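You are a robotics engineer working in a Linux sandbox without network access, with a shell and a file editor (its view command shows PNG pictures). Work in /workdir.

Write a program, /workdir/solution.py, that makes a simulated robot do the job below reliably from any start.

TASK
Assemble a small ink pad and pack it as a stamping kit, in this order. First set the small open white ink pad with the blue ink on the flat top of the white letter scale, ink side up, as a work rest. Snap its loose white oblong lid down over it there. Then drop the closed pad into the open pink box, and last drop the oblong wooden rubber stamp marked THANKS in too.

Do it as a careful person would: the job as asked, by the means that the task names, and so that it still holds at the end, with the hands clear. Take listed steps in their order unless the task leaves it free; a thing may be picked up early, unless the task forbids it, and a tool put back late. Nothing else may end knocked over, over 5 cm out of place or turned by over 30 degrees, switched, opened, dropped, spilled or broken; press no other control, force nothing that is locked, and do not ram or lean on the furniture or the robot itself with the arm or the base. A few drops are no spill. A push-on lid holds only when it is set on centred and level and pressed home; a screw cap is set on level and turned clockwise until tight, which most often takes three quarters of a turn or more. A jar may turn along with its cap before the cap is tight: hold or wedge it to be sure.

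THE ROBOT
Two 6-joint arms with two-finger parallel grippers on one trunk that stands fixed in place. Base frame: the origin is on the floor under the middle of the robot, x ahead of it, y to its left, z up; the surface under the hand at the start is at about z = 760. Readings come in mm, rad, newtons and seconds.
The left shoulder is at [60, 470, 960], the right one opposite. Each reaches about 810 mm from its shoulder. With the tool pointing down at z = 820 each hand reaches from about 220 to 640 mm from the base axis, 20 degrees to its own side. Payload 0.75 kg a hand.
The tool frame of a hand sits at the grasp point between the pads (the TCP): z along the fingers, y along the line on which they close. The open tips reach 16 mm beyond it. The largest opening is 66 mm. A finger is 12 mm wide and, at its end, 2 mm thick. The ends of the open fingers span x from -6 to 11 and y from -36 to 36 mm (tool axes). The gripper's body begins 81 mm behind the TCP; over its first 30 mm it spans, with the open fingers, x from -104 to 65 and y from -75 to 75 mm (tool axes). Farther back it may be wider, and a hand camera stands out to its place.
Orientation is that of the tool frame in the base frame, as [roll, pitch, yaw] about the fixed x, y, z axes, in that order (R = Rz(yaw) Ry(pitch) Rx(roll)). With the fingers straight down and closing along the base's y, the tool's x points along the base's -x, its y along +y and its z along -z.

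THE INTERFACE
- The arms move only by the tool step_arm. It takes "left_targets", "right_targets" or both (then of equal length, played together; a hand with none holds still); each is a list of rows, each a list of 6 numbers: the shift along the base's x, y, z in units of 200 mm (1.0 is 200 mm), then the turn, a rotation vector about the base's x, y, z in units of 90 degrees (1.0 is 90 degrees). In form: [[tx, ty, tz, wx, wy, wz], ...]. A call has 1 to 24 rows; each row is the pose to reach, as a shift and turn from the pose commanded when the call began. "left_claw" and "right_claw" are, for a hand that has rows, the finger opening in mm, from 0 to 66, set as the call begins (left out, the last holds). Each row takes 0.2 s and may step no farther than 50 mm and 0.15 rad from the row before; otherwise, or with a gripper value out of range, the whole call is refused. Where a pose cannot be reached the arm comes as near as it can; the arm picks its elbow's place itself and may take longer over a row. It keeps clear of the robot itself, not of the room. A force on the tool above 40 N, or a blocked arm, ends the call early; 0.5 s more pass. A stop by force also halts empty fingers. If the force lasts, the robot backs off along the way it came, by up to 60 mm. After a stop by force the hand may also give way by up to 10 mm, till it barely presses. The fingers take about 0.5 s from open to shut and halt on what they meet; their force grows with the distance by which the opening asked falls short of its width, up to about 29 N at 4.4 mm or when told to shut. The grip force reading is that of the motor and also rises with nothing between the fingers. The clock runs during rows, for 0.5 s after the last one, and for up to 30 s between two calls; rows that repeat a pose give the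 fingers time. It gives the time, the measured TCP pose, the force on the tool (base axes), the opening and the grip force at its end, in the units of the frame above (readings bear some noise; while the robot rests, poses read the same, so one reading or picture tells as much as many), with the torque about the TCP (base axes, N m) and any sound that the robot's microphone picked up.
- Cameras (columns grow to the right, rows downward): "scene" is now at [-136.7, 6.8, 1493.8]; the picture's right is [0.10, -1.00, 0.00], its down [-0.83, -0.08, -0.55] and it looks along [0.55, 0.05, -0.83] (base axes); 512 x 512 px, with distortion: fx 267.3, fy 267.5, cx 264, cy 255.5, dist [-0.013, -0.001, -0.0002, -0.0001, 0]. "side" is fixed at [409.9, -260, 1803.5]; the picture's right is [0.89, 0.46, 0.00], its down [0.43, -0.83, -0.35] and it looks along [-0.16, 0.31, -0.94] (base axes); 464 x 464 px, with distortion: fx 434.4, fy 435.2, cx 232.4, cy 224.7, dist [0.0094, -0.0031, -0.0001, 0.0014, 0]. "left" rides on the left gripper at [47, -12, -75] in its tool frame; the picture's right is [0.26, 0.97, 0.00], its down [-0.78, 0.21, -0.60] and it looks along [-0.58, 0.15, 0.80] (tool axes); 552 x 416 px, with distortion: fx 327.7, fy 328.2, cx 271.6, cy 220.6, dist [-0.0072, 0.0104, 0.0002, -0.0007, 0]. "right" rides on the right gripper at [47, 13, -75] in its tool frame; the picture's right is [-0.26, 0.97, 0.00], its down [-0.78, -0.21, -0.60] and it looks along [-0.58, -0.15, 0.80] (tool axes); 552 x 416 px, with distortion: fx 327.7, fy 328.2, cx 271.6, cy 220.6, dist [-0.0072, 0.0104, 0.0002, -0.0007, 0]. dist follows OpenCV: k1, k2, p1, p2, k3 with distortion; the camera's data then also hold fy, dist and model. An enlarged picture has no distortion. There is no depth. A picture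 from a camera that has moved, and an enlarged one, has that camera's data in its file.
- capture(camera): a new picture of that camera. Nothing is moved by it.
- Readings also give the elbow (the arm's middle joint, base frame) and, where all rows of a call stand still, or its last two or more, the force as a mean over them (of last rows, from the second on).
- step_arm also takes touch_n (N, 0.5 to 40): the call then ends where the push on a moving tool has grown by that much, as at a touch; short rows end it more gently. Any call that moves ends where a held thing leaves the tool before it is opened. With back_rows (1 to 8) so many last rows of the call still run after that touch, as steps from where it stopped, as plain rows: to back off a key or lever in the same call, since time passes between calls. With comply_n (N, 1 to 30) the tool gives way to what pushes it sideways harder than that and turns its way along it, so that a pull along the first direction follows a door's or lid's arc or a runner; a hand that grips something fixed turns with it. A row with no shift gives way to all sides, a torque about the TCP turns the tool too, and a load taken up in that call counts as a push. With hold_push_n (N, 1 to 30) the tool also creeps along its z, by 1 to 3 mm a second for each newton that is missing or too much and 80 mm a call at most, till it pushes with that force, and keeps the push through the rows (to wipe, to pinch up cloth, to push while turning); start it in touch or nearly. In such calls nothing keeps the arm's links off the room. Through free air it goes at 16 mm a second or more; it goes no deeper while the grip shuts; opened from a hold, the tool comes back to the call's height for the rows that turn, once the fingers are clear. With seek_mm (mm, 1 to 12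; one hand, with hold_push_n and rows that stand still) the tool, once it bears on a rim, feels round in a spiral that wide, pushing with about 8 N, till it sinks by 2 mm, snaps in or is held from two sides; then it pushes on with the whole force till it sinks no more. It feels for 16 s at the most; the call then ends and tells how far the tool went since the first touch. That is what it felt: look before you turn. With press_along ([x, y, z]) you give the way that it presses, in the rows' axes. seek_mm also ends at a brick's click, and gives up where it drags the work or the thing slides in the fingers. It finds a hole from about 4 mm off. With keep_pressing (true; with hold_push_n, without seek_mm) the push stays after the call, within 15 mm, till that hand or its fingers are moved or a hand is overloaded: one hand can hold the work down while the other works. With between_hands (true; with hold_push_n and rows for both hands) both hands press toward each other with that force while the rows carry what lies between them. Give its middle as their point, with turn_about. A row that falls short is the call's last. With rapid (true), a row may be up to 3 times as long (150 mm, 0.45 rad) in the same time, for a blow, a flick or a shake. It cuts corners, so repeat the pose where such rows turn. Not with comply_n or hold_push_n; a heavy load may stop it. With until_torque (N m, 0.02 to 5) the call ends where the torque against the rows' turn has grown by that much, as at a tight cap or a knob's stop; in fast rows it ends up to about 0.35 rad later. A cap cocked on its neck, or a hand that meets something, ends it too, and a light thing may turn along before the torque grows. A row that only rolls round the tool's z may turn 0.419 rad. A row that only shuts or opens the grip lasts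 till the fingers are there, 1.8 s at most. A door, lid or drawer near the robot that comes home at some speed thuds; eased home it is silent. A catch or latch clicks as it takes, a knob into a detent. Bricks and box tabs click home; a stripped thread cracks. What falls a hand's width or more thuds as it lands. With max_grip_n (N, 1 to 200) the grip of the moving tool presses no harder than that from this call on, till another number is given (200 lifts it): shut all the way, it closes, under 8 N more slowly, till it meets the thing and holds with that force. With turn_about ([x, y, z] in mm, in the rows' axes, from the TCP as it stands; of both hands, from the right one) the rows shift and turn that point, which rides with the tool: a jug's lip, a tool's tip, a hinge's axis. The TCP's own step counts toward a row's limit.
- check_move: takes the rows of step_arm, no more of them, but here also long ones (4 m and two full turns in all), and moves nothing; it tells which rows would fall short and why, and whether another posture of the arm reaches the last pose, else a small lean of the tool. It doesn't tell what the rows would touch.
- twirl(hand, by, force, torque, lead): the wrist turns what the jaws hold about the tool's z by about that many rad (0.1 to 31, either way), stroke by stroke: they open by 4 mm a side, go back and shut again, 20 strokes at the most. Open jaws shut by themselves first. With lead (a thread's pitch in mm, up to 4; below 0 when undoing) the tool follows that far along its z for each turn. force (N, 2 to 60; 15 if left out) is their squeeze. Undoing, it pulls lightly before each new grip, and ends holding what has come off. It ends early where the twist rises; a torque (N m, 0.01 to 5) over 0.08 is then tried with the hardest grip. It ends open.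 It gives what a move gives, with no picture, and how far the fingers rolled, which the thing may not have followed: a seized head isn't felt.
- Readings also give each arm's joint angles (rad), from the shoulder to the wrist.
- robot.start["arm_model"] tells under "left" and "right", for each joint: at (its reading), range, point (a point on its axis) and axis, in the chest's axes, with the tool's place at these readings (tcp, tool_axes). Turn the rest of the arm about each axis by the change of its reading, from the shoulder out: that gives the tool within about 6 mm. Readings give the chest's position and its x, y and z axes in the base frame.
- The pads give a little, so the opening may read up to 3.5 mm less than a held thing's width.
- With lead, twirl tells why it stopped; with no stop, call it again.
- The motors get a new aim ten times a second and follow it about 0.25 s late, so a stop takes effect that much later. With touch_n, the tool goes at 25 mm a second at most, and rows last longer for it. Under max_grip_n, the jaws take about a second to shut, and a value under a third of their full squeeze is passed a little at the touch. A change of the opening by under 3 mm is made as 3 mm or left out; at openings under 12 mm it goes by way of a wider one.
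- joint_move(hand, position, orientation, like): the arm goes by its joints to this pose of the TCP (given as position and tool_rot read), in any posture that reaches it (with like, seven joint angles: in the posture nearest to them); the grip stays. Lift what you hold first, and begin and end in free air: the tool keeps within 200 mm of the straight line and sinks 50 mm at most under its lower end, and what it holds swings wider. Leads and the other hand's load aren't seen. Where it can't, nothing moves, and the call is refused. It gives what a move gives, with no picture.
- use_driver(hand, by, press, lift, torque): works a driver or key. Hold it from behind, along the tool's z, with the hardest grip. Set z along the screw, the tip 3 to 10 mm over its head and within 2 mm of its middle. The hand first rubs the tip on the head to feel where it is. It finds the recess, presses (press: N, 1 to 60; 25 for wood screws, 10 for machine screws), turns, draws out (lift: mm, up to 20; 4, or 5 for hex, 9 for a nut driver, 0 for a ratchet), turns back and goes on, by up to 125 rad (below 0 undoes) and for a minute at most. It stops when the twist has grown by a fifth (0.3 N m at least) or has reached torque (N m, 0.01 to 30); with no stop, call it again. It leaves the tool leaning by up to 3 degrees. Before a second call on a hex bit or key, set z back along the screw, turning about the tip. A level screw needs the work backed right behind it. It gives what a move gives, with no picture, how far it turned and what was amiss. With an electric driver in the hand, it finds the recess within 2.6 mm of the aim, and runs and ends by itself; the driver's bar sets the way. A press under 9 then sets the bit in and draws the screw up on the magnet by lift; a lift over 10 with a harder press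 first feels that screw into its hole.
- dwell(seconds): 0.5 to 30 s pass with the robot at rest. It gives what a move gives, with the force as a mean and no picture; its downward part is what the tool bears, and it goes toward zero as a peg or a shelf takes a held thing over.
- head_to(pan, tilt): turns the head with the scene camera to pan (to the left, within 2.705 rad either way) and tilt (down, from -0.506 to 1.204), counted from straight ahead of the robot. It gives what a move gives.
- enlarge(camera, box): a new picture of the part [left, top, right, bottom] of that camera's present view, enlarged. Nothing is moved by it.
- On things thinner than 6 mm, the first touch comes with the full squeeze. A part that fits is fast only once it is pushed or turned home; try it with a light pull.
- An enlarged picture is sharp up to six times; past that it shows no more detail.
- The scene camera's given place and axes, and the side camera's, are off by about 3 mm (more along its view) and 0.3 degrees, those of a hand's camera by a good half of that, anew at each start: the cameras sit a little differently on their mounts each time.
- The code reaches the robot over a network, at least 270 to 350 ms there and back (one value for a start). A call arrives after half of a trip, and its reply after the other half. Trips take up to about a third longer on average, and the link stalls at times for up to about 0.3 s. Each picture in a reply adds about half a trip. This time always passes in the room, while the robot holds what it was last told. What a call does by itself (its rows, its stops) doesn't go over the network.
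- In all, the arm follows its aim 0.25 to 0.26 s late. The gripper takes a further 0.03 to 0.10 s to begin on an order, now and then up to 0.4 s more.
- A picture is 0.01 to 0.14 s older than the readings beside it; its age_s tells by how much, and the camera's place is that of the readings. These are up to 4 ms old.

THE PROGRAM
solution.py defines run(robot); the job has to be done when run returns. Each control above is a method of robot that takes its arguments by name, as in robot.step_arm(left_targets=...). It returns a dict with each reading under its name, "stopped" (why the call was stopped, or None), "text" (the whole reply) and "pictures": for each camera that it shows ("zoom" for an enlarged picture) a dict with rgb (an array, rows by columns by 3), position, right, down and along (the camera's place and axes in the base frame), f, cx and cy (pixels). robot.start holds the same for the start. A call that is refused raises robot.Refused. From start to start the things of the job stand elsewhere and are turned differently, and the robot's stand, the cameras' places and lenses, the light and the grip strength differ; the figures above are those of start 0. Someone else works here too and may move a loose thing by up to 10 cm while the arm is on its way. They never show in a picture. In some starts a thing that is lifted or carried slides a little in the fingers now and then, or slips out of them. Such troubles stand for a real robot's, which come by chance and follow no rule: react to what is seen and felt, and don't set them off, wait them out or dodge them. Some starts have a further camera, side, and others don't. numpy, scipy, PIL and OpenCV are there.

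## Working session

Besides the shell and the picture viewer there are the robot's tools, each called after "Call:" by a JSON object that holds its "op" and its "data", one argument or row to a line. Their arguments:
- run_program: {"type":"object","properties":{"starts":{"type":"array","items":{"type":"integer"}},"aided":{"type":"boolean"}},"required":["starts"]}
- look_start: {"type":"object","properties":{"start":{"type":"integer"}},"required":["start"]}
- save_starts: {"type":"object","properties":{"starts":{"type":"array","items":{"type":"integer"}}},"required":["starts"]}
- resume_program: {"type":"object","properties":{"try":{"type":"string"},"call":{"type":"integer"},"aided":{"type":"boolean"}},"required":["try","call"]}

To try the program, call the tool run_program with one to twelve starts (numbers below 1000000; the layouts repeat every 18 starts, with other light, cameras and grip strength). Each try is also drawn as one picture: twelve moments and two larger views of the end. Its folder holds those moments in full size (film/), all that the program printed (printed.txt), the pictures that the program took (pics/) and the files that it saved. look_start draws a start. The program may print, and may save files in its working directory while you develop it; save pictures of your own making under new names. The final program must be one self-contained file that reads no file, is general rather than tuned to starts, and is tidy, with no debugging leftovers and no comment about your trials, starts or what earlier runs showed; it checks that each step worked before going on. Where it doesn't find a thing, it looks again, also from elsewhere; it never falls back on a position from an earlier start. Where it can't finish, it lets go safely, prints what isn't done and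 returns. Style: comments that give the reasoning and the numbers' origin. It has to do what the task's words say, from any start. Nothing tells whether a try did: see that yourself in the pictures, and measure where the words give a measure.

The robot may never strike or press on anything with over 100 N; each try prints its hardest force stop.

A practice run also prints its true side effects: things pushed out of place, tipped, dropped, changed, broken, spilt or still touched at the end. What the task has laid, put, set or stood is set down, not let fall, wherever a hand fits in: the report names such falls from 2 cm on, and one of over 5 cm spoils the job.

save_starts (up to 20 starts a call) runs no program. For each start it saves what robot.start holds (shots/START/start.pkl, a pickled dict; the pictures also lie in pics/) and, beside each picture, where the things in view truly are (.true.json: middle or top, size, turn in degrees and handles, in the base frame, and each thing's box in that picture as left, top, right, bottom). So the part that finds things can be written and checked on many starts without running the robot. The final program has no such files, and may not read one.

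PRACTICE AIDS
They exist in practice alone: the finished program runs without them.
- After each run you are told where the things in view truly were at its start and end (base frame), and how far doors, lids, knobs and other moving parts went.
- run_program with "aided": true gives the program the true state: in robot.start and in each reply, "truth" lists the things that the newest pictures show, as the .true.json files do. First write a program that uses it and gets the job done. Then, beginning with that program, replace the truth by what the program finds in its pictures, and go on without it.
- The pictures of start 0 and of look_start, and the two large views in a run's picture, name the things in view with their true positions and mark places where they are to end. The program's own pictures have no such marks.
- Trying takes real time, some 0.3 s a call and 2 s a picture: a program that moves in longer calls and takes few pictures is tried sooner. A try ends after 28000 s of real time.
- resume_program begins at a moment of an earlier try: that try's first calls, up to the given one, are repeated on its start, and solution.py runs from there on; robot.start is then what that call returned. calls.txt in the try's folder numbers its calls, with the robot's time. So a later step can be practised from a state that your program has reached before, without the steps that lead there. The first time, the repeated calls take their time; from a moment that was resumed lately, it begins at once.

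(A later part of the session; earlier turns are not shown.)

Call:
{"op": "run_program", "data": {
  "starts": [176,177,178,179,180,181,182,183,184,185],
  "aided": true
}}

```text
start 176: the program ran to its end; ended at 374 s after 186 calls; force stops 0; side effects: none; picture: runs/042_start176/film.png
truly, at the start (base frame, mm): blue dye ink pad middle [462.0, 321.0, 767.0], turned 15.0 degrees; letter scale pan top [438.0, 170.0, 778.0], turned -90.0 degrees; gift box top [347.0, -18.0, 764.0], turned -15.0 degrees; wooden stamp middle [489.0, -312.0, 772.0], turned 43.0 degrees; gift box middle [347.0, -18.0, 808.0], turned -15.0 degrees; letter scale middle [420.0, 170.0, 769.0], turned -90.0 degrees; letter scale tare button middle [334.0, 115.0, 779.0], slid to -0.0 (shut 0.0, open 2.0); blue dye pad lid middle [510.0, 40.0, 766.0], turned -90.0 degrees; pink dye pad lid middle [639.0, -207.0, 778.0], turned -66.0 degrees; pink dye ink pad middle [639.0, -207.0, 773.0], turned -66.0 degrees; coral dye pad lid middle [656.0, -244.0, 778.0], turned -66.0 degrees; yellow blending tool middle [610.0, -355.0, 796.0], turned -90.0 degrees; coral dye ink pad middle [656.0, -244.0, 773.0], turned -66.0 degrees
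truly, at the end (base frame, mm): blue dye ink pad middle [344.0, -35.0, 771.0], turned 79.0 degrees; letter scale pan top [438.0, 170.0, 778.0], turned -90.0 degrees; gift box top [347.0, -18.0, 764.0], turned -15.0 degrees; wooden stamp middle [352.0, 7.0, 776.0], turned -15.0 degrees; letter scale middle [420.0, 170.0, 769.0], turned -90.0 degrees; letter scale tare button middle [334.0, 115.0, 779.0], slid to -0.0 (shut 0.0, open 2.0); clear top plate middle [432.0, 672.0, 761.0], turned -92.0 degrees; yellow blending tool middle [610.0, -355.0, 796.0], turned -90.0 degrees
truly, parts that move: letter scale tare button slides from 0 (shut) to 2 (open) mm: -0 at the start, -0 to -0 on the way, -0 at the end; peach card blank front turns from 0 (shut) to 178 (open) degrees: 2.4 at the start, 2.4 to 2.4 on the way, 2.4 at the end; leaf folder flap turns from 0 (shut) to 178 (open) degrees: -0 at the start, -0 to -0 on the way, -0 at the end; flower folder flap turns from 0 (shut) to 178 (open) degrees: -0 at the start, -0 to -0 on the way, -0 at the end; dragonfly greeting card front turns from 0 (shut) to 178 (open) degrees: -0 at the start, -0 to -0 on the way, -0 at the end; orange card flap turns from 0 (shut) to 178 (open) degrees: -0 at the start, -0 to -0 on the way, -0 at the end
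186 Done.

start 177: the program ran to its end; ended at 612 s after 277 calls; force stops 0; side effects: none; picture: runs/042_start177/film.png
truly, at the start (base frame, mm): blue dye ink pad middle [414.0, 366.0, 767.0], turned 74.0 degrees; letter scale pan top [438.0, 170.0, 778.0], turned -90.0 degrees; gift box top [356.0, -116.0, 764.0], turned -76.0 degrees; wooden stamp middle [531.0, -221.0, 772.0], turned 87.0 degrees; gift box middle [356.0, -116.0, 808.0], turned -76.0 degrees; letter scale tare button middle [334.0, 115.0, 779.0], slid to -0.0 (shut 0.0, open 2.0); blue dye pad lid middle [510.0, 40.0, 766.0], turned -90.0 degrees; letter scale middle [420.0, 170.0, 769.0], turned -90.0 degrees; pink dye pad lid middle [639.0, -207.0, 778.0], turned -66.0 degrees; pink dye ink pad middle [639.0, -207.0, 773.0], turned -66.0 degrees; coral dye pad lid middle [656.0, -244.0, 778.0], turned -66.0 degrees; coral dye ink pad middle [656.0, -244.0, 773.0], turned -66.0 degrees; orange card flap middle [685.0, -75.0, 768.0], turned to -0.0 degrees (shut 0.0, open 178.0); yellow blending tool middle [610.0, -355.0, 796.0], turned -90.0 degrees
truly, at the end (base frame, mm): blue dye ink pad middle [362.0, -145.0, 771.0], turned 103.0 degrees; letter scale pan top [438.0, 170.0, 778.0], turned -90.0 degrees; gift box top [356.0, -117.0, 764.0], turned -76.0 degrees; wooden stamp middle [348.0, -100.0, 776.0], turned 13.0 degrees; blue dye pad lid middle [362.0, -145.0, 776.0], turned -76.0 degrees; letter scale middle [420.0, 170.0, 769.0], turned -90.0 degrees; gift box middle [356.0, -117.0, 808.0], turned -76.0 degrees; clear top plate middle [432.0, 672.0, 761.0], turned -92.0 degrees; letter scale tare button middle [334.0, 115.0, 779.0], slid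 to -0.0 (shut 0.0, open 2.0); yellow blending tool middle [610.0, -355.0, 796.0], turned -90.0 degrees
truly, parts that move: letter scale tare button slides from 0 (shut) to 2 (open) mm: -0 at the start, -0 to -0 on the way, -0 at the end; orange card flap turns from 0 (shut) to 178 (open) degrees: -0 at the start, -0 to -0 on the way, -0 at the end; peach card blank front turns from 0 (shut) to 178 (open) degrees: 2.4 at the start, 2.4 to 2.4 on the way, 2.4 at the end; leaf folder flap turns from 0 (shut) to 178 (open) degrees: -0 at the start, -0 to -0 on the way, -0 at the end; flower folder flap turns from 0 (shut) to 178 (open) degrees: -0 at the start, -0 to -0 on the way, -0 at the end; top paper chest drawer slides from 0 (shut) to 495 (open) mm: 0 at the start, 0 to 0 on the way, 0 at the end; dragonfly greeting card front turns from 0 (shut) to 178 (open) degrees: -0 at the start, -0 to -0 on the way, -0 at the end
163 Setback: the right hand stopped in row 9 (right hand): the held thing left the tool; the commanded pose is now the measured one
192 Setback: the right hand stopped in row 9 (right hand): the held thing left the tool; the commanded pose is now the measured one
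277 Done.

start 178: the program ran to its end; ended at 407 s after 209 calls; force stops 0; side effects: none; picture: runs/042_start178/film.png
truly, at the start (base frame, mm): blue dye ink pad middle [418.0, 316.0, 767.0], turned -105.0 degrees; letter scale pan top [388.0, 170.0, 778.0], turned -90.0 degrees; gift box top [313.0, -69.0, 764.0], turned 20.0 degrees; wooden stamp middle [420.0, -328.0, 772.0], turned -102.0 degrees; letter scale middle [370.0, 170.0, 769.0], turned -90.0 degrees; gift box middle [313.0, -69.0, 808.0], turned 20.0 degrees; blue dye pad lid middle [460.0, 40.0, 766.0], turned -90.0 degrees; leaf folder flap middle [657.0, 239.0, 769.0], turned to -0.0 degrees (shut 0.0, open 178.0); leaf embossing folder middle [657.0, 239.0, 767.0], turned -59.0 degrees; pink dye pad lid middle [589.0, -207.0, 778.0], turned -66.0 degrees; pink dye ink pad middle [589.0, -207.0, 773.0], turned -66.0 degrees
truly, at the end (base frame, mm): blue dye ink pad middle [322.0, -89.0, 771.0], turned -70.0 degrees; letter scale pan top [388.0, 170.0, 778.0], turned -90.0 degrees; gift box top [313.0, -69.0, 764.0], turned 20.0 degrees; wooden stamp middle [305.0, -51.0, 776.0], turned 21.0 degrees; letter scale middle [370.0, 170.0, 769.0], turned -90.0 degrees; yellow blending tool middle [560.0, -355.0, 796.0], turned -90.0 degrees; clear top plate middle [382.0, 672.0, 761.0], turned -92.0 degrees; blue dye pad lid middle [322.0, -89.0, 776.0], turned -70.0 degrees; peach card blank front middle [610.0, 465.0, 764.0], turned to 2.4 degrees (shut 0.0, open 178.0); peach card blank middle [610.0, 465.0, 760.0], turned -92.0 degrees; gift box middle [313.0, -69.0, 808.0], turned 20.0 degrees; pink blending tool middle [630.0, -355.0, 796.0], turned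 -90.0 degrees
truly, parts that move: leaf folder flap turns from 0 (shut) to 178 (open) degrees: -0 at the start, -0 to -0 on the way, -0 at the end; peach card blank front turns from 0 (shut) to 178 (open) degrees: 2.4 at the start, 2.4 to 2.4 on the way, 2.4 at the end; letter scale tare button slides from 0 (shut) to 2 (open) mm: -0 at the start, -0 to -0 on the way, -0 at the end; flower folder flap turns from 0 (shut) to 178 (open) degrees: -0 at the start, -0 to -0 on the way, -0 at the end; dragonfly greeting card front turns from 0 (shut) to 178 (open) degrees: -0 at the start, -0 to -0 on the way, -0 at the end; orange card flap turns from 0 (shut) to 178 (open) degrees: -0 at the start, -0 to -0 on the way, -0 at the end
169 Setback: the right hand stopped in row 18 (right hand): the held thing left the tool; the commanded pose is now the measured one
209 Done.

start 179: the program ran to its end; ended at 387 s after 194 calls; force stops 0; side effects: none; picture: runs/042_start179/film.png
truly, at the start (base frame, mm): blue dye ink pad middle [426.0, 471.0, 767.0], turned 122.0 degrees; letter scale pan top [388.0, 170.0, 778.0], turned -90.0 degrees; gift box top [289.0, -127.0, 764.0], turned 93.0 degrees; wooden stamp middle [371.0, -331.0, 772.0], turned -69.0 degrees; gift box middle [289.0, -127.0, 808.0], turned 93.0 degrees; letter scale tare button middle [284.0, 115.0, 779.0], slid to -0.0 (shut 0.0, open 2.0); letter scale middle [370.0, 170.0, 769.0], turned -90.0 degrees; blue dye pad lid middle [460.0, 40.0, 766.0], turned -90.0 degrees; pink dye pad lid middle [589.0, -207.0, 778.0], turned -66.0 degrees; pink dye ink pad middle [589.0, -207.0, 773.0], turned -66.0 degrees; coral dye pad lid middle [606.0, -244.0, 778.0], turned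 -66.0 degrees; coral dye ink pad middle [606.0, -244.0, 773.0], turned -66.0 degrees; orange card flap middle [635.0, -75.0, 768.0], turned to -0.0 degrees (shut 0.0, open 178.0); yellow blending tool middle [560.0, -355.0, 796.0], turned -90.0 degrees; orange greeting card middle [677.0, -88.0, 767.0], turned -111.0 degrees
truly, at the end (base frame, mm): blue dye ink pad middle [307.0, -122.0, 771.0], turned -2.0 degrees; letter scale pan top [388.0, 170.0, 778.0], turned -90.0 degrees; gift box top [289.0, -127.0, 764.0], turned 93.0 degrees; wooden stamp middle [263.0, -129.0, 776.0], turned -87.0 degrees; letter scale middle [370.0, 170.0, 769.0], turned -90.0 degrees; yellow blending tool middle [560.0, -355.0, 796.0], turned -90.0 degrees; gift box middle [289.0, -127.0, 808.0], turned 93.0 degrees; clear top plate middle [382.0, 672.0, 761.0], turned -92.0 degrees; letter scale tare button middle [284.0, 115.0, 779.0], slid to -0.0 (shut 0.0, open 2.0); blue dye pad lid middle [307.0, -122.0, 776.0], turned 178.0 degrees; peach card blank front middle [610.0, 465.0, 764.0], turned to 2.4 degrees (shut 0.0, open 178.0); peach card blank middle [610.0, 465.0, 760.0], turned -92.0 degrees; pink blending tool middle [630.0, -355.0, 796.0], turned -90.0 degrees
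truly, parts that move: letter scale tare button slides from 0 (shut) to 2 (open) mm: -0 at the start, -0 to -0 on the way, -0 at the end; orange card flap turns from 0 (shut) to 178 (open) degrees: -0 at the start, -0 to -0 on the way, -0 at the end; peach card blank front turns from 0 (shut) to 178 (open) degrees: 2.4 at the start, 2.4 to 2.4 on the way, 2.4 at the end; top paper chest drawer slides from 0 (shut) to 495 (open) mm: 0 at the start, 0 to 0 on the way, 0 at the end; leaf folder flap turns from 0 (shut) to 178 (open) degrees: -0 at the start, -0 to -0 on the way, -0 at the end; flower folder flap turns from 0 (shut) to 178 (open) degrees: -0 at the start, -0 to -0 on the way, -0 at the end; embosser crank turns from 0 (shut) to 360 (open) degrees: -0 at the start, -0 to -0 on the way, -0 at the end; second paper chest drawer slides from 0 (shut) to 495 (open) mm: 0 at the start, 0 to 0 on the way, 0 at the end
33 Setback: the ink pad is not in the fingers
194 Done.

start 180: the program ran to its end; ended at 356 s after 186 calls; force stops 0; side effects: none; picture: runs/042_start180/film.png
truly, at the start (base frame, mm): blue dye ink pad middle [345.0, 450.0, 767.0], turned -101.0 degrees; letter scale pan top [388.0, 170.0, 778.0], turned -90.0 degrees; gift box top [378.0, -95.0, 764.0], turned -136.0 degrees; wooden stamp middle [376.0, -282.0, 772.0], turned 102.0 degrees; letter scale middle [370.0, 170.0, 769.0], turned -90.0 degrees; letter scale tare button middle [284.0, 115.0, 779.0], slid to -0.0 (shut 0.0, open 2.0); gift box middle [378.0, -95.0, 808.0], turned -136.0 degrees; blue dye pad lid middle [460.0, 40.0, 766.0], turned -90.0 degrees; leaf folder flap middle [657.0, 239.0, 769.0], turned to -0.0 degrees (shut 0.0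, open 178.0); leaf embossing folder middle [657.0, 239.0, 767.0], turned -59.0 degrees; flower folder flap middle [689.0, 204.0, 774.0], turned to -0.0 degrees (shut 0.0, open 178.0); flower embossing folder middle [689.0, 204.0, 772.0], turned -68.0 degrees; leaf folder sleeve middle [684.0, 255.0, 768.0], turned -59.0 degrees
truly, at the end (base frame, mm): blue dye ink pad middle [362.0, -81.0, 771.0], turned 134.0 degrees; letter scale pan top [388.0, 170.0, 778.0], turned -90.0 degrees; gift box top [378.0, -95.0, 764.0], turned -136.0 degrees; wooden stamp middle [390.0, -113.0, 776.0], turned 44.0 degrees; letter scale middle [370.0, 170.0, 769.0], turned -90.0 degrees; yellow blending tool middle [560.0, -355.0, 796.0], turned -90.0 degrees; clear top plate middle [382.0, 672.0, 761.0], turned -92.0 degrees; letter scale tare button middle [284.0, 115.0, 779.0], slid to -0.0 (shut 0.0, open 2.0); gift box middle [378.0, -95.0, 808.0], turned -136.0 degrees; peach card blank front middle [610.0, 465.0, 764.0], turned to 2.4 degrees (shut 0.0, open 178.0); peach card blank middle [610.0, 465.0, 760.0], turned -92.0 degrees; pink blending tool middle [630.0, -355.0, 796.0], turned -90.0 degrees; blue dye pad lid middle [362.0, -81.0, 776.0], turned 134.0 degrees
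truly, parts that move: letter scale tare button slides from 0 (shut) to 2 (open) mm: -0 at the start, -0 to -0 on the way, -0 at the end; leaf folder flap turns from 0 (shut) to 178 (open) degrees: -0 at the start, -0 to -0 on the way, -0 at the end; flower folder flap turns from 0 (shut) to 178 (open) degrees: -0 at the start, -0 to -0 on the way, -0 at the end; peach card blank front turns from 0 (shut) to 178 (open) degrees: 2.4 at the start, 2.4 to 2.4 on the way, 2.4 at the end; top paper chest drawer slides from 0 (shut) to 495 (open) mm: 0 at the start, 0 to 0 on the way, 0 at the end; second paper chest drawer slides from 0 (shut) to 495 (open) mm: 0 at the start, 0 to 0 on the way, 0 at the end; dragonfly greeting card front turns from 0 (shut) to 178 (open) degrees: -0 at the start, -0 to -0 on the way, -0 at the end; orange card flap turns from 0 (shut) to 178 (open) degrees: -0 at the start, -0 to -0 on the way, -0 at the end
186 Done.

start 181: the program ran to its end; ended at 426 s after 213 calls; force stops 0; side effects: none; picture: runs/042_start181/film.png
truly, at the start (base frame, mm): blue dye ink pad middle [436.0, 397.0, 767.0], turned -45.0 degrees; letter scale pan top [388.0, 170.0, 778.0], turned -90.0 degrees; gift box top [420.0, -128.0, 764.0], turned 177.0 degrees; wooden stamp middle [471.0, -322.0, 772.0], turned 165.0 degrees; gift box middle [420.0, -128.0, 808.0], turned 177.0 degrees; blue dye pad lid middle [460.0, 40.0, 766.0], turned -90.0 degrees; letter scale middle [370.0, 170.0, 769.0], turned -90.0 degrees; pink dye pad lid middle [589.0, -207.0, 778.0], turned -66.0 degrees; pink dye ink pad middle [589.0, -207.0, 773.0], turned -66.0 degrees; coral dye pad lid middle [606.0, -244.0, 778.0], turned -66.0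 degrees; coral dye ink pad middle [606.0, -244.0, 773.0], turned -66.0 degrees; orange card flap middle [635.0, -75.0, 768.0], turned to -0.0 degrees (shut 0.0, open 178.0); yellow blending tool middle [560.0, -355.0, 796.0], turned -90.0 degrees; orange greeting card middle [677.0, -88.0, 767.0], turned -111.0 degrees
truly, at the end (base frame, mm): blue dye ink pad middle [421.0, -146.0, 771.0], turned 88.0 degrees; letter scale pan top [388.0, 170.0, 778.0], turned -90.0 degrees; gift box top [420.0, -128.0, 764.0], turned 177.0 degrees; wooden stamp middle [421.0, -101.0, 776.0], turned 177.0 degrees; letter scale middle [370.0, 170.0, 769.0], turned -90.0 degrees; yellow blending tool middle [560.0, -355.0, 796.0], turned -90.0 degrees; clear top plate middle [382.0, 672.0, 761.0], turned -92.0 degrees; blue dye pad lid middle [421.0, -146.0, 776.0], turned 88.0 degrees; gift box middle [420.0, -128.0, 808.0], turned 177.0 degrees; peach card blank front middle [610.0, 465.0, 764.0], turned to 2.4 degrees (shut 0.0, open 178.0); peach card blank middle [610.0, 465.0, 760.0], turned -92.0 degrees; pink blending tool middle [630.0, -355.0, 796.0], turned -90.0 degrees
truly, parts that move: orange card flap turns from 0 (shut) to 178 (open) degrees: -0 at the start, -0 to -0 on the way, -0 at the end; peach card blank front turns from 0 (shut) to 178 (open) degrees: 2.4 at the start, 2.4 to 2.4 on the way, 2.4 at the end; letter scale tare button slides from 0 (shut) to 2 (open) mm: -0 at the start, -0 to -0 on the way, -0 at the end; leaf folder flap turns from 0 (shut) to 178 (open) degrees: -0 at the start, -0 to -0 on the way, -0 at the end; flower folder flap turns from 0 (shut) to 178 (open) degrees: -0 at the start, -0 to -0 on the way, -0 at the end; top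 paper chest drawer slides from 0 (shut) to 495 (open) mm: 0 at the start, 0 to 0 on the way, 0 at the end; dragonfly greeting card front turns from 0 (shut) to 178 (open) degrees: -0 at the start, -0 to -0 on the way, -0 at the end
213 Done.

start 182: the program ran to its end; ended at 438 s after 219 calls; force stops 0; side effects: none; picture: runs/042_start182/film.png
truly, at the start (base frame, mm): blue dye ink pad middle [271.0, 340.0, 767.0], turned 51.0 degrees; letter scale pan top [388.0, 170.0, 778.0], turned -90.0 degrees; gift box top [407.0, -111.0, 764.0], turned 93.0 degrees; wooden stamp middle [316.0, -297.0, 772.0], turned -44.0 degrees; letter scale middle [370.0, 170.0, 769.0], turned -90.0 degrees; gift box middle [407.0, -111.0, 808.0], turned 93.0 degrees; blue dye pad lid middle [460.0, 40.0, 766.0], turned -90.0 degrees; leaf folder flap middle [657.0, 239.0, 769.0], turned to -0.0 degrees (shut 0.0, open 178.0); leaf embossing folder middle [657.0, 239.0, 767.0], turned -59.0 degrees
truly, at the end (base frame, mm): blue dye ink pad middle [405.0, -137.0, 771.0], turned -86.0 degrees; letter scale pan top [388.0, 170.0, 778.0], turned -90.0 degrees; gift box top [407.0, -111.0, 764.0], turned 93.0 degrees; wooden stamp middle [404.0, -92.0, 776.0], turned 3.0 degrees; letter scale middle [370.0, 170.0, 769.0], turned -90.0 degrees; yellow blending tool middle [560.0, -355.0, 796.0], turned -90.0 degrees; clear top plate middle [382.0, 672.0, 761.0], turned -92.0 degrees; blue dye pad lid middle [405.0, -137.0, 776.0], turned 94.0 degrees; gift box middle [407.0, -111.0, 808.0], turned 93.0 degrees; peach card blank front middle [610.0, 465.0, 764.0], turned to 2.4 degrees (shut 0.0, open 178.0); peach card blank middle [610.0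, 465.0, 760.0], turned -92.0 degrees; pink blending tool middle [630.0, -355.0, 796.0], turned -90.0 degrees
truly, parts that move: leaf folder flap turns from 0 (shut) to 178 (open) degrees: -0 at the start, -0 to -0 on the way, -0 at the end; peach card blank front turns from 0 (shut) to 178 (open) degrees: 2.4 at the start, 2.4 to 2.4 on the way, 2.4 at the end; letter scale tare button slides from 0 (shut) to 2 (open) mm: -0 at the start, -0 to -0 on the way, -0 at the end; flower folder flap turns from 0 (shut) to 178 (open) degrees: -0 at the start, -0 to -0 on the way, -0 at the end; dragonfly greeting card front turns from 0 (shut) to 178 (open) degrees: -0 at the start, -0 to -0 on the way, -0 at the end; orange card flap turns from 0 (shut) to 178 (open) degrees: -0 at the start, -0 to -0 on the way, -0 at the end
219 Done.

start 183: the program ran to its end; ended at 452 s after 223 calls; force stops 0; side effects: none; picture: runs/042_start183/film.png
truly, at the start (base frame, mm): blue dye ink pad middle [352.0, 318.0, 767.0], turned 19.0 degrees; letter scale pan top [438.0, 170.0, 778.0], turned -90.0 degrees; gift box top [446.0, -120.0, 764.0], turned 85.0 degrees; wooden stamp middle [377.0, -333.0, 772.0], turned -110.0 degrees; gift box middle [446.0, -120.0, 808.0], turned 85.0 degrees; letter scale tare button middle [334.0, 115.0, 779.0], slid to -0.0 (shut 0.0, open 2.0); letter scale middle [420.0, 170.0, 769.0], turned -90.0 degrees; blue dye pad lid middle [510.0, 40.0, 766.0], turned -90.0 degrees; pink dye pad lid middle [639.0, -207.0, 778.0], turned -66.0 degrees; pink dye ink pad middle [639.0, -207.0, 773.0], turned -66.0 degrees; coral dye pad lid middle [656.0, -244.0, 778.0], turned -66.0 degrees; coral dye ink pad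 middle [656.0, -244.0, 773.0], turned -66.0 degrees; yellow blending tool middle [610.0, -355.0, 796.0], turned -90.0 degrees
truly, at the end (base frame, mm): blue dye ink pad middle [465.0, -122.0, 771.0], turned -8.0 degrees; letter scale pan top [438.0, 170.0, 778.0], turned -90.0 degrees; gift box top [446.0, -120.0, 764.0], turned 85.0 degrees; wooden stamp middle [424.0, -120.0, 776.0], turned -96.0 degrees; letter scale middle [420.0, 170.0, 769.0], turned -90.0 degrees; letter scale tare button middle [334.0, 115.0, 779.0], slid to -0.0 (shut 0.0, open 2.0); clear top plate middle [432.0, 672.0, 761.0], turned -92.0 degrees; yellow blending tool middle [610.0, -355.0, 796.0], turned -90.0 degrees; gift box middle [446.0, -120.0, 808.0], turned 85.0 degrees; blue dye pad lid middle [465.0, -122.0, 776.0], turned 172.0 degrees
truly, parts that move: letter scale tare button slides from 0 (shut) to 2 (open) mm: -0 at the start, -0 to -0 on the way, -0 at the end; peach card blank front turns from 0 (shut) to 178 (open) degrees: 2.4 at the start, 2.4 to 2.4 on the way, 2.4 at the end; leaf folder flap turns from 0 (shut) to 178 (open) degrees: -0 at the start, -0 to -0 on the way, -0 at the end; flower folder flap turns from 0 (shut) to 178 (open) degrees: -0 at the start, -0 to -0 on the way, -0 at the end; dragonfly greeting card front turns from 0 (shut) to 178 (open) degrees: -0 at the start, -0 to -0 on the way, -0 at the end; orange card flap turns from 0 (shut) to 178 (open) degrees: -0 at the start, -0 to -0 on the way, -0 at the end
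223 Done.

start 184: the program ran to its end; ended at 459 s after 223 calls; force stops 0; side effects: none; picture: runs/042_start184/film.png
truly, at the start (base frame, mm): blue dye ink pad middle [426.0, 312.0, 767.0], turned -49.0 degrees; letter scale pan top [388.0, 120.0, 778.0], turned -90.0 degrees; gift box top [420.0, -216.0, 764.0], turned 75.0 degrees; wooden stamp middle [445.0, -427.0, 772.0], turned 87.0 degrees; letter scale middle [370.0, 120.0, 769.0], turned -90.0 degrees; gift box middle [420.0, -216.0, 808.0], turned 75.0 degrees; blue dye pad lid middle [460.0, -10.0, 766.0], turned -90.0 degrees; pink dye pad lid middle [589.0, -257.0, 778.0], turned -66.0 degrees; pink dye ink pad middle [589.0, -257.0, 773.0], turned -66.0 degrees; coral dye pad lid middle [606.0, -294.0, 778.0], turned -66.0 degrees; orange card flap middle [635.0, -125.0, 768.0], turned to -0.0 degrees (shut 0.0, open 178.0); coral dye ink pad middle [606.0, -294.0, 773.0], turned -66.0 degrees; leaf folder flap middle [657.0, 189.0, 769.0], turned to -0.0 degrees (shut 0.0, open 178.0); leaf embossing folder middle [657.0, 189.0, 767.0], turned -59.0 degrees; yellow blending tool middle [560.0, -405.0, 796.0], turned -90.0 degrees; flower folder flap middle [689.0, 154.0, 774.0], turned to -0.0 degrees (shut 0.0, open 178.0)
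truly, at the end (base frame, mm): blue dye ink pad middle [439.0, -225.0, 771.0], turned -16.0 degrees; letter scale pan top [388.0, 120.0, 778.0], turned -90.0 degrees; gift box top [420.0, -216.0, 764.0], turned 75.0 degrees; wooden stamp middle [400.0, -211.0, 776.0], turned 74.0 degrees; gift box middle [420.0, -216.0, 808.0], turned 75.0 degrees; clear top plate middle [382.0, 622.0, 761.0], turned -92.0 degrees; blue dye pad lid middle [439.0, -225.0, 776.0], turned -16.0 degrees; yellow blending tool middle [560.0, -405.0, 796.0], turned -90.0 degrees; letter scale middle [370.0, 120.0, 769.0], turned -90.0 degrees; peach card blank front middle [610.0, 415.0, 764.0], turned to 2.4 degrees (shut 0.0, open 178.0); pink blending tool middle [630.0, -405.0, 796.0], turned -90.0 degrees; peach card blank middle [610.0, 415.0, 760.0], turned -92.0 degrees; coral dye pad lid middle [606.0, -294.0, 778.0], turned -66.0 degrees; pink dye pad lid middle [589.0, -257.0, 778.0], turned -66.0 degrees; coral dye ink pad middle [606.0, -294.0, 773.0], turned -66.0 degrees; pink dye ink pad middle [589.0, -257.0, 773.0], turned -66.0 degrees
truly, parts that move: orange card flap turns from 0 (shut) to 178 (open) degrees: -0 at the start, -0 to -0 on the way, -0 at the end; leaf folder flap turns from 0 (shut) to 178 (open) degrees: -0 at the start, -0 to -0 on the way, -0 at the end; flower folder flap turns from 0 (shut) to 178 (open) degrees: -0 at the start, -0 to -0 on the way, -0 at the end; peach card blank front turns from 0 (shut) to 178 (open) degrees: 2.4 at the start, 2.4 to 2.4 on the way, 2.4 at the end; letter scale tare button slides from 0 (shut) to 2 (open) mm: -0 at the start, -0 to -0 on the way, -0 at the end; top paper chest drawer slides from 0 (shut)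 to 495 (open) mm: 0 at the start, 0 to 0 on the way, 0 at the end; dragonfly greeting card front turns from 0 (shut) to 178 (open) degrees: -0 at the start, -0 to -0 on the way, -0 at the end; punch lever turns from 0 (shut) to 15 (open) degrees: -0 at the start, -0 to -0 on the way, -0 at the end
223 Done.

start 185: the program ran to its end; ended at 367 s after 198 calls; force stops 0; side effects: none; picture: runs/042_start185/film.png
truly, at the start (base frame, mm): blue dye ink pad middle [378.0, 326.0, 767.0], turned 90.0 degrees; letter scale pan top [388.0, 170.0, 778.0], turned -90.0 degrees; gift box top [353.0, -64.0, 764.0], turned 175.0 degrees; wooden stamp middle [254.0, -243.0, 772.0], turned -172.0 degrees; gift box middle [353.0, -64.0, 808.0], turned 175.0 degrees; letter scale tare button middle [284.0, 115.0, 779.0], slid to -0.0 (shut 0.0, open 2.0); letter scale middle [370.0, 170.0, 769.0], turned -90.0 degrees; blue dye pad lid middle [460.0, 40.0, 766.0], turned -90.0 degrees; pink dye pad lid middle [589.0, -207.0, 778.0], turned -66.0 degrees; pink dye ink pad middle [589.0, -207.0, 773.0], turned -66.0 degrees; coral dye pad lid middle [606.0, -244.0, 778.0], turned -66.0 degrees; coral dye ink pad middle [606.0, -244.0, 773.0], turned -66.0 degrees; yellow blending tool middle [560.0, -355.0, 796.0], turned -90.0 degrees; orange card flap middle [635.0, -75.0, 768.0], turned to -0.0 degrees (shut 0.0, open 178.0); leaf folder flap middle [657.0, 239.0, 769.0], turned to -0.0 degrees (shut 0.0, open 178.0); leaf embossing folder middle [657.0, 239.0, 767.0], turned -59.0 degrees
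truly, at the end (base frame, mm): blue dye ink pad middle [374.0, -64.0, 771.0], turned -7.0 degrees; letter scale pan top [388.0, 170.0, 778.0], turned -90.0 degrees; gift box top [353.0, -64.0, 764.0], turned 175.0 degrees; wooden stamp middle [328.0, -60.0, 776.0], turned -94.0 degrees; letter scale middle [370.0, 170.0, 769.0], turned -90.0 degrees; yellow blending tool middle [560.0, -355.0, 796.0], turned -90.0 degrees; clear top plate middle [382.0, 672.0, 761.0], turned -92.0 degrees; letter scale tare button middle [284.0, 115.0, 779.0], slid to -0.0 (shut 0.0, open 2.0); peach card blank front middle [610.0, 465.0, 764.0], turned to 2.4 degrees (shut 0.0, open 178.0); peach card blank middle [610.0, 465.0, 760.0], turned -92.0 degrees; pink blending tool middle [630.0, -355.0, 796.0], turned -90.0 degrees; gift box middle [353.0, -64.0, 808.0], turned 175.0 degrees
truly, parts that move: letter scale tare button slides from 0 (shut) to 2 (open) mm: -0 at the start, -0 to -0 on the way, -0 at the end; orange card flap turns from 0 (shut) to 178 (open) degrees: -0 at the start, -0 to -0 on the way, -0 at the end; leaf folder flap turns from 0 (shut) to 178 (open) degrees: -0 at the start, -0 to -0 on the way, -0 at the end; peach card blank front turns from 0 (shut) to 178 (open) degrees: 2.4 at the start, 2.4 to 2.4 on the way, 2.4 at the end; flower folder flap turns from 0 (shut) to 178 (open) degrees: -0 at the start, -0 to -0 on the way, -0 at the end; dragonfly greeting card front turns from 0 (shut) to 178 (open) degrees: -0 at the start, -0 to -0 on the way, -0 at the end
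26 Setback: the ink pad is not where it was
198 Done.
```

```bash
cd /workdir; for s in 176 185; do grep "look closed pad" runs/042_start$s/log.txt | tail -1 | sed 's/err.*sh//' ; done; grep -h -B4 "not in the fingers" runs/042_start179/log.txt | cut -c1-150; grep -h -A12 "not in the fingers" runs/042_start179/log.txt | grep "glance ink" | cut -c1-150
cat > stat.py <<'E'
"stat.py RUNGLOB: how far held things slid, seat tries, and forces"
import sys,glob,re,numpy as np
for f in sorted(sum((glob.glob(f'runs/{g}/log.txt') for g in sys.argv[1:]),[])):
    t=open(f).read()
    F=[np.linalg.norm([float(x) for x in m.split()]) for m in re.findall(r' F \[([^\]]*)\]',t)]
    print(f[5:-8],'takes',t.count('] TAKE'),'seats',t.count('SEAT_LID'),'draw',t.count('DRAW_OUT'),'search',t.count('SEARCH'),'unseen',t.count('UNSEEN'),'lookF',len(re.findall(r'look (?!ink pad)\w+( pad)? False',t)),'maxF',round(max(F)),'cpu',re.findall(r'CPU (\d+)',t))
E
python3 stat.py '040_*' '042_*'
```

```text
[147 283s]  look closed pad True 1 [339. -29. 764.] y-10.5 t0.0  [1.0, 1.0] TRUE [344.0, -35.0] z770.0 y-101.0 t0
[159 274s]  look closed pad True 1 [376.6 -66.5 764. ] y-97.1 t0.0  [1.0, 1.0] TRUE [374.0, -64.0] z770.0 y173.0 t0
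[31 45s]   move l 2 [388.3 177.9 814. ] [-0.5  1.2  0.2][-0.3 -0.1  0.2] F [-11.  11.   2.] s442
[32 45s]  glance scale True Panel [371.6 177.  760. ] y-0.2 t0.0 TRUE [370.0, 170.0] z760.0 y-90.0 t0
[32 45s] PUT_DOWN left 
[33 47s]   move l 1 [392.1 174.5 814. ] [-0.3 -0.3 -0.4][ 0.1 -0.  -0.2] F [-10.  11.   2.] s447
[33 47s] PRINT Setback: the ink pad is not in the fingers
[42 62s]  glance ink pad True Felt [381.9 174.  778. ] y-42.2 t0.0 TRUE [381.0, 167.0] z778.0 y48.0 t0
040_start159 takes 6 seats 1 draw 0 search 0 unseen 1 lookF 0 maxF 26 cpu ['52']
040_start160 takes 5 seats 1 draw 0 search 0 unseen 0 lookF 0 maxF 23 cpu ['46']
040_start161 takes 5 seats 1 draw 0 search 0 unseen 0 lookF 0 maxF 25 cpu ['45']
040_start162 takes 5 seats 1 draw 0 search 0 unseen 0 lookF 0 maxF 25 cpu ['41']
040_start163 takes 7 seats 1 draw 0 search 0 unseen 0 lookF 0 maxF 24 cpu ['56']
040_start165 takes 8 seats 1 draw 0 search 0 unseen 1 lookF 0 maxF 24 cpu ['58']
040_start166 takes 6 seats 1 draw 0 search 0 unseen 0 lookF 0 maxF 24 cpu ['61']
040_start175 takes 4 seats 1 draw 0 search 0 unseen 0 lookF 0 maxF 30 cpu ['31']
042_start176 takes 5 seats 1 draw 0 search 0 unseen 0 lookF 0 maxF 26 cpu ['36']
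042_start177 takes 8 seats 1 draw 0 search 0 unseen 0 lookF 0 maxF 34 cpu ['51']
042_start178 takes 6 seats 1 draw 0 search 0 unseen 1 lookF 0 maxF 26 cpu ['40']
042_start179 takes 5 seats 1 draw 0 search 0 unseen 0 lookF 1 maxF 28 cpu ['38']
042_start180 takes 5 seats 1 draw 0 search 0 unseen 0 lookF 0 maxF 22 cpu ['32']
042_start181 takes 6 seats 1 draw 0 search 0 unseen 0 lookF 0 maxF 24 cpu ['45']
042_start182 takes 6 seats 1 draw 0 search 0 unseen 0 lookF 1 maxF 21 cpu ['44']
042_start183 takes 6 seats 1 draw 0 search 0 unseen 0 lookF 0 maxF 34 cpu ['43']
042_start184 takes 6 seats 1 draw 0 search 0 unseen 0 lookF 0 maxF 21 cpu ['48']
042_start185 takes 5 seats 2 draw 1 search 0 unseen 0 lookF 0 maxF 31 cpu ['32']
```

```bash
cd /workdir && cat drops_old.json; echo; cat > drops.json <<'E'
{"328":[["closed pad","box<-12"],["stamp","box<-14"]],
 "376":[["ink pad","scale<-15"],["stamp","box<-20"]],
 "321":[["lid","scale<-12"],["stamp","box<-8"]],
 "336":[["closed pad","box<-18"],["stamp","z>90"]],
 "310":[["closed pad","z>95"],["stamp","box<-25"]],
 "388":[["lid","pad<-5"],["closed pad","box<-22"],["stamp","box<-17"]]}
E
```

```text
{"353": [["lid", "pad<-12"], ["closed pad", "z>95 and box<-15"]],
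 "378": [["closed pad", "z>95 and box<-5"], ["stamp", "z>95 and box<-5"]],
 "328": [["closed pad", "z>95 and box<-20"], ["stamp", "z>95 and box<-20"]]}
```

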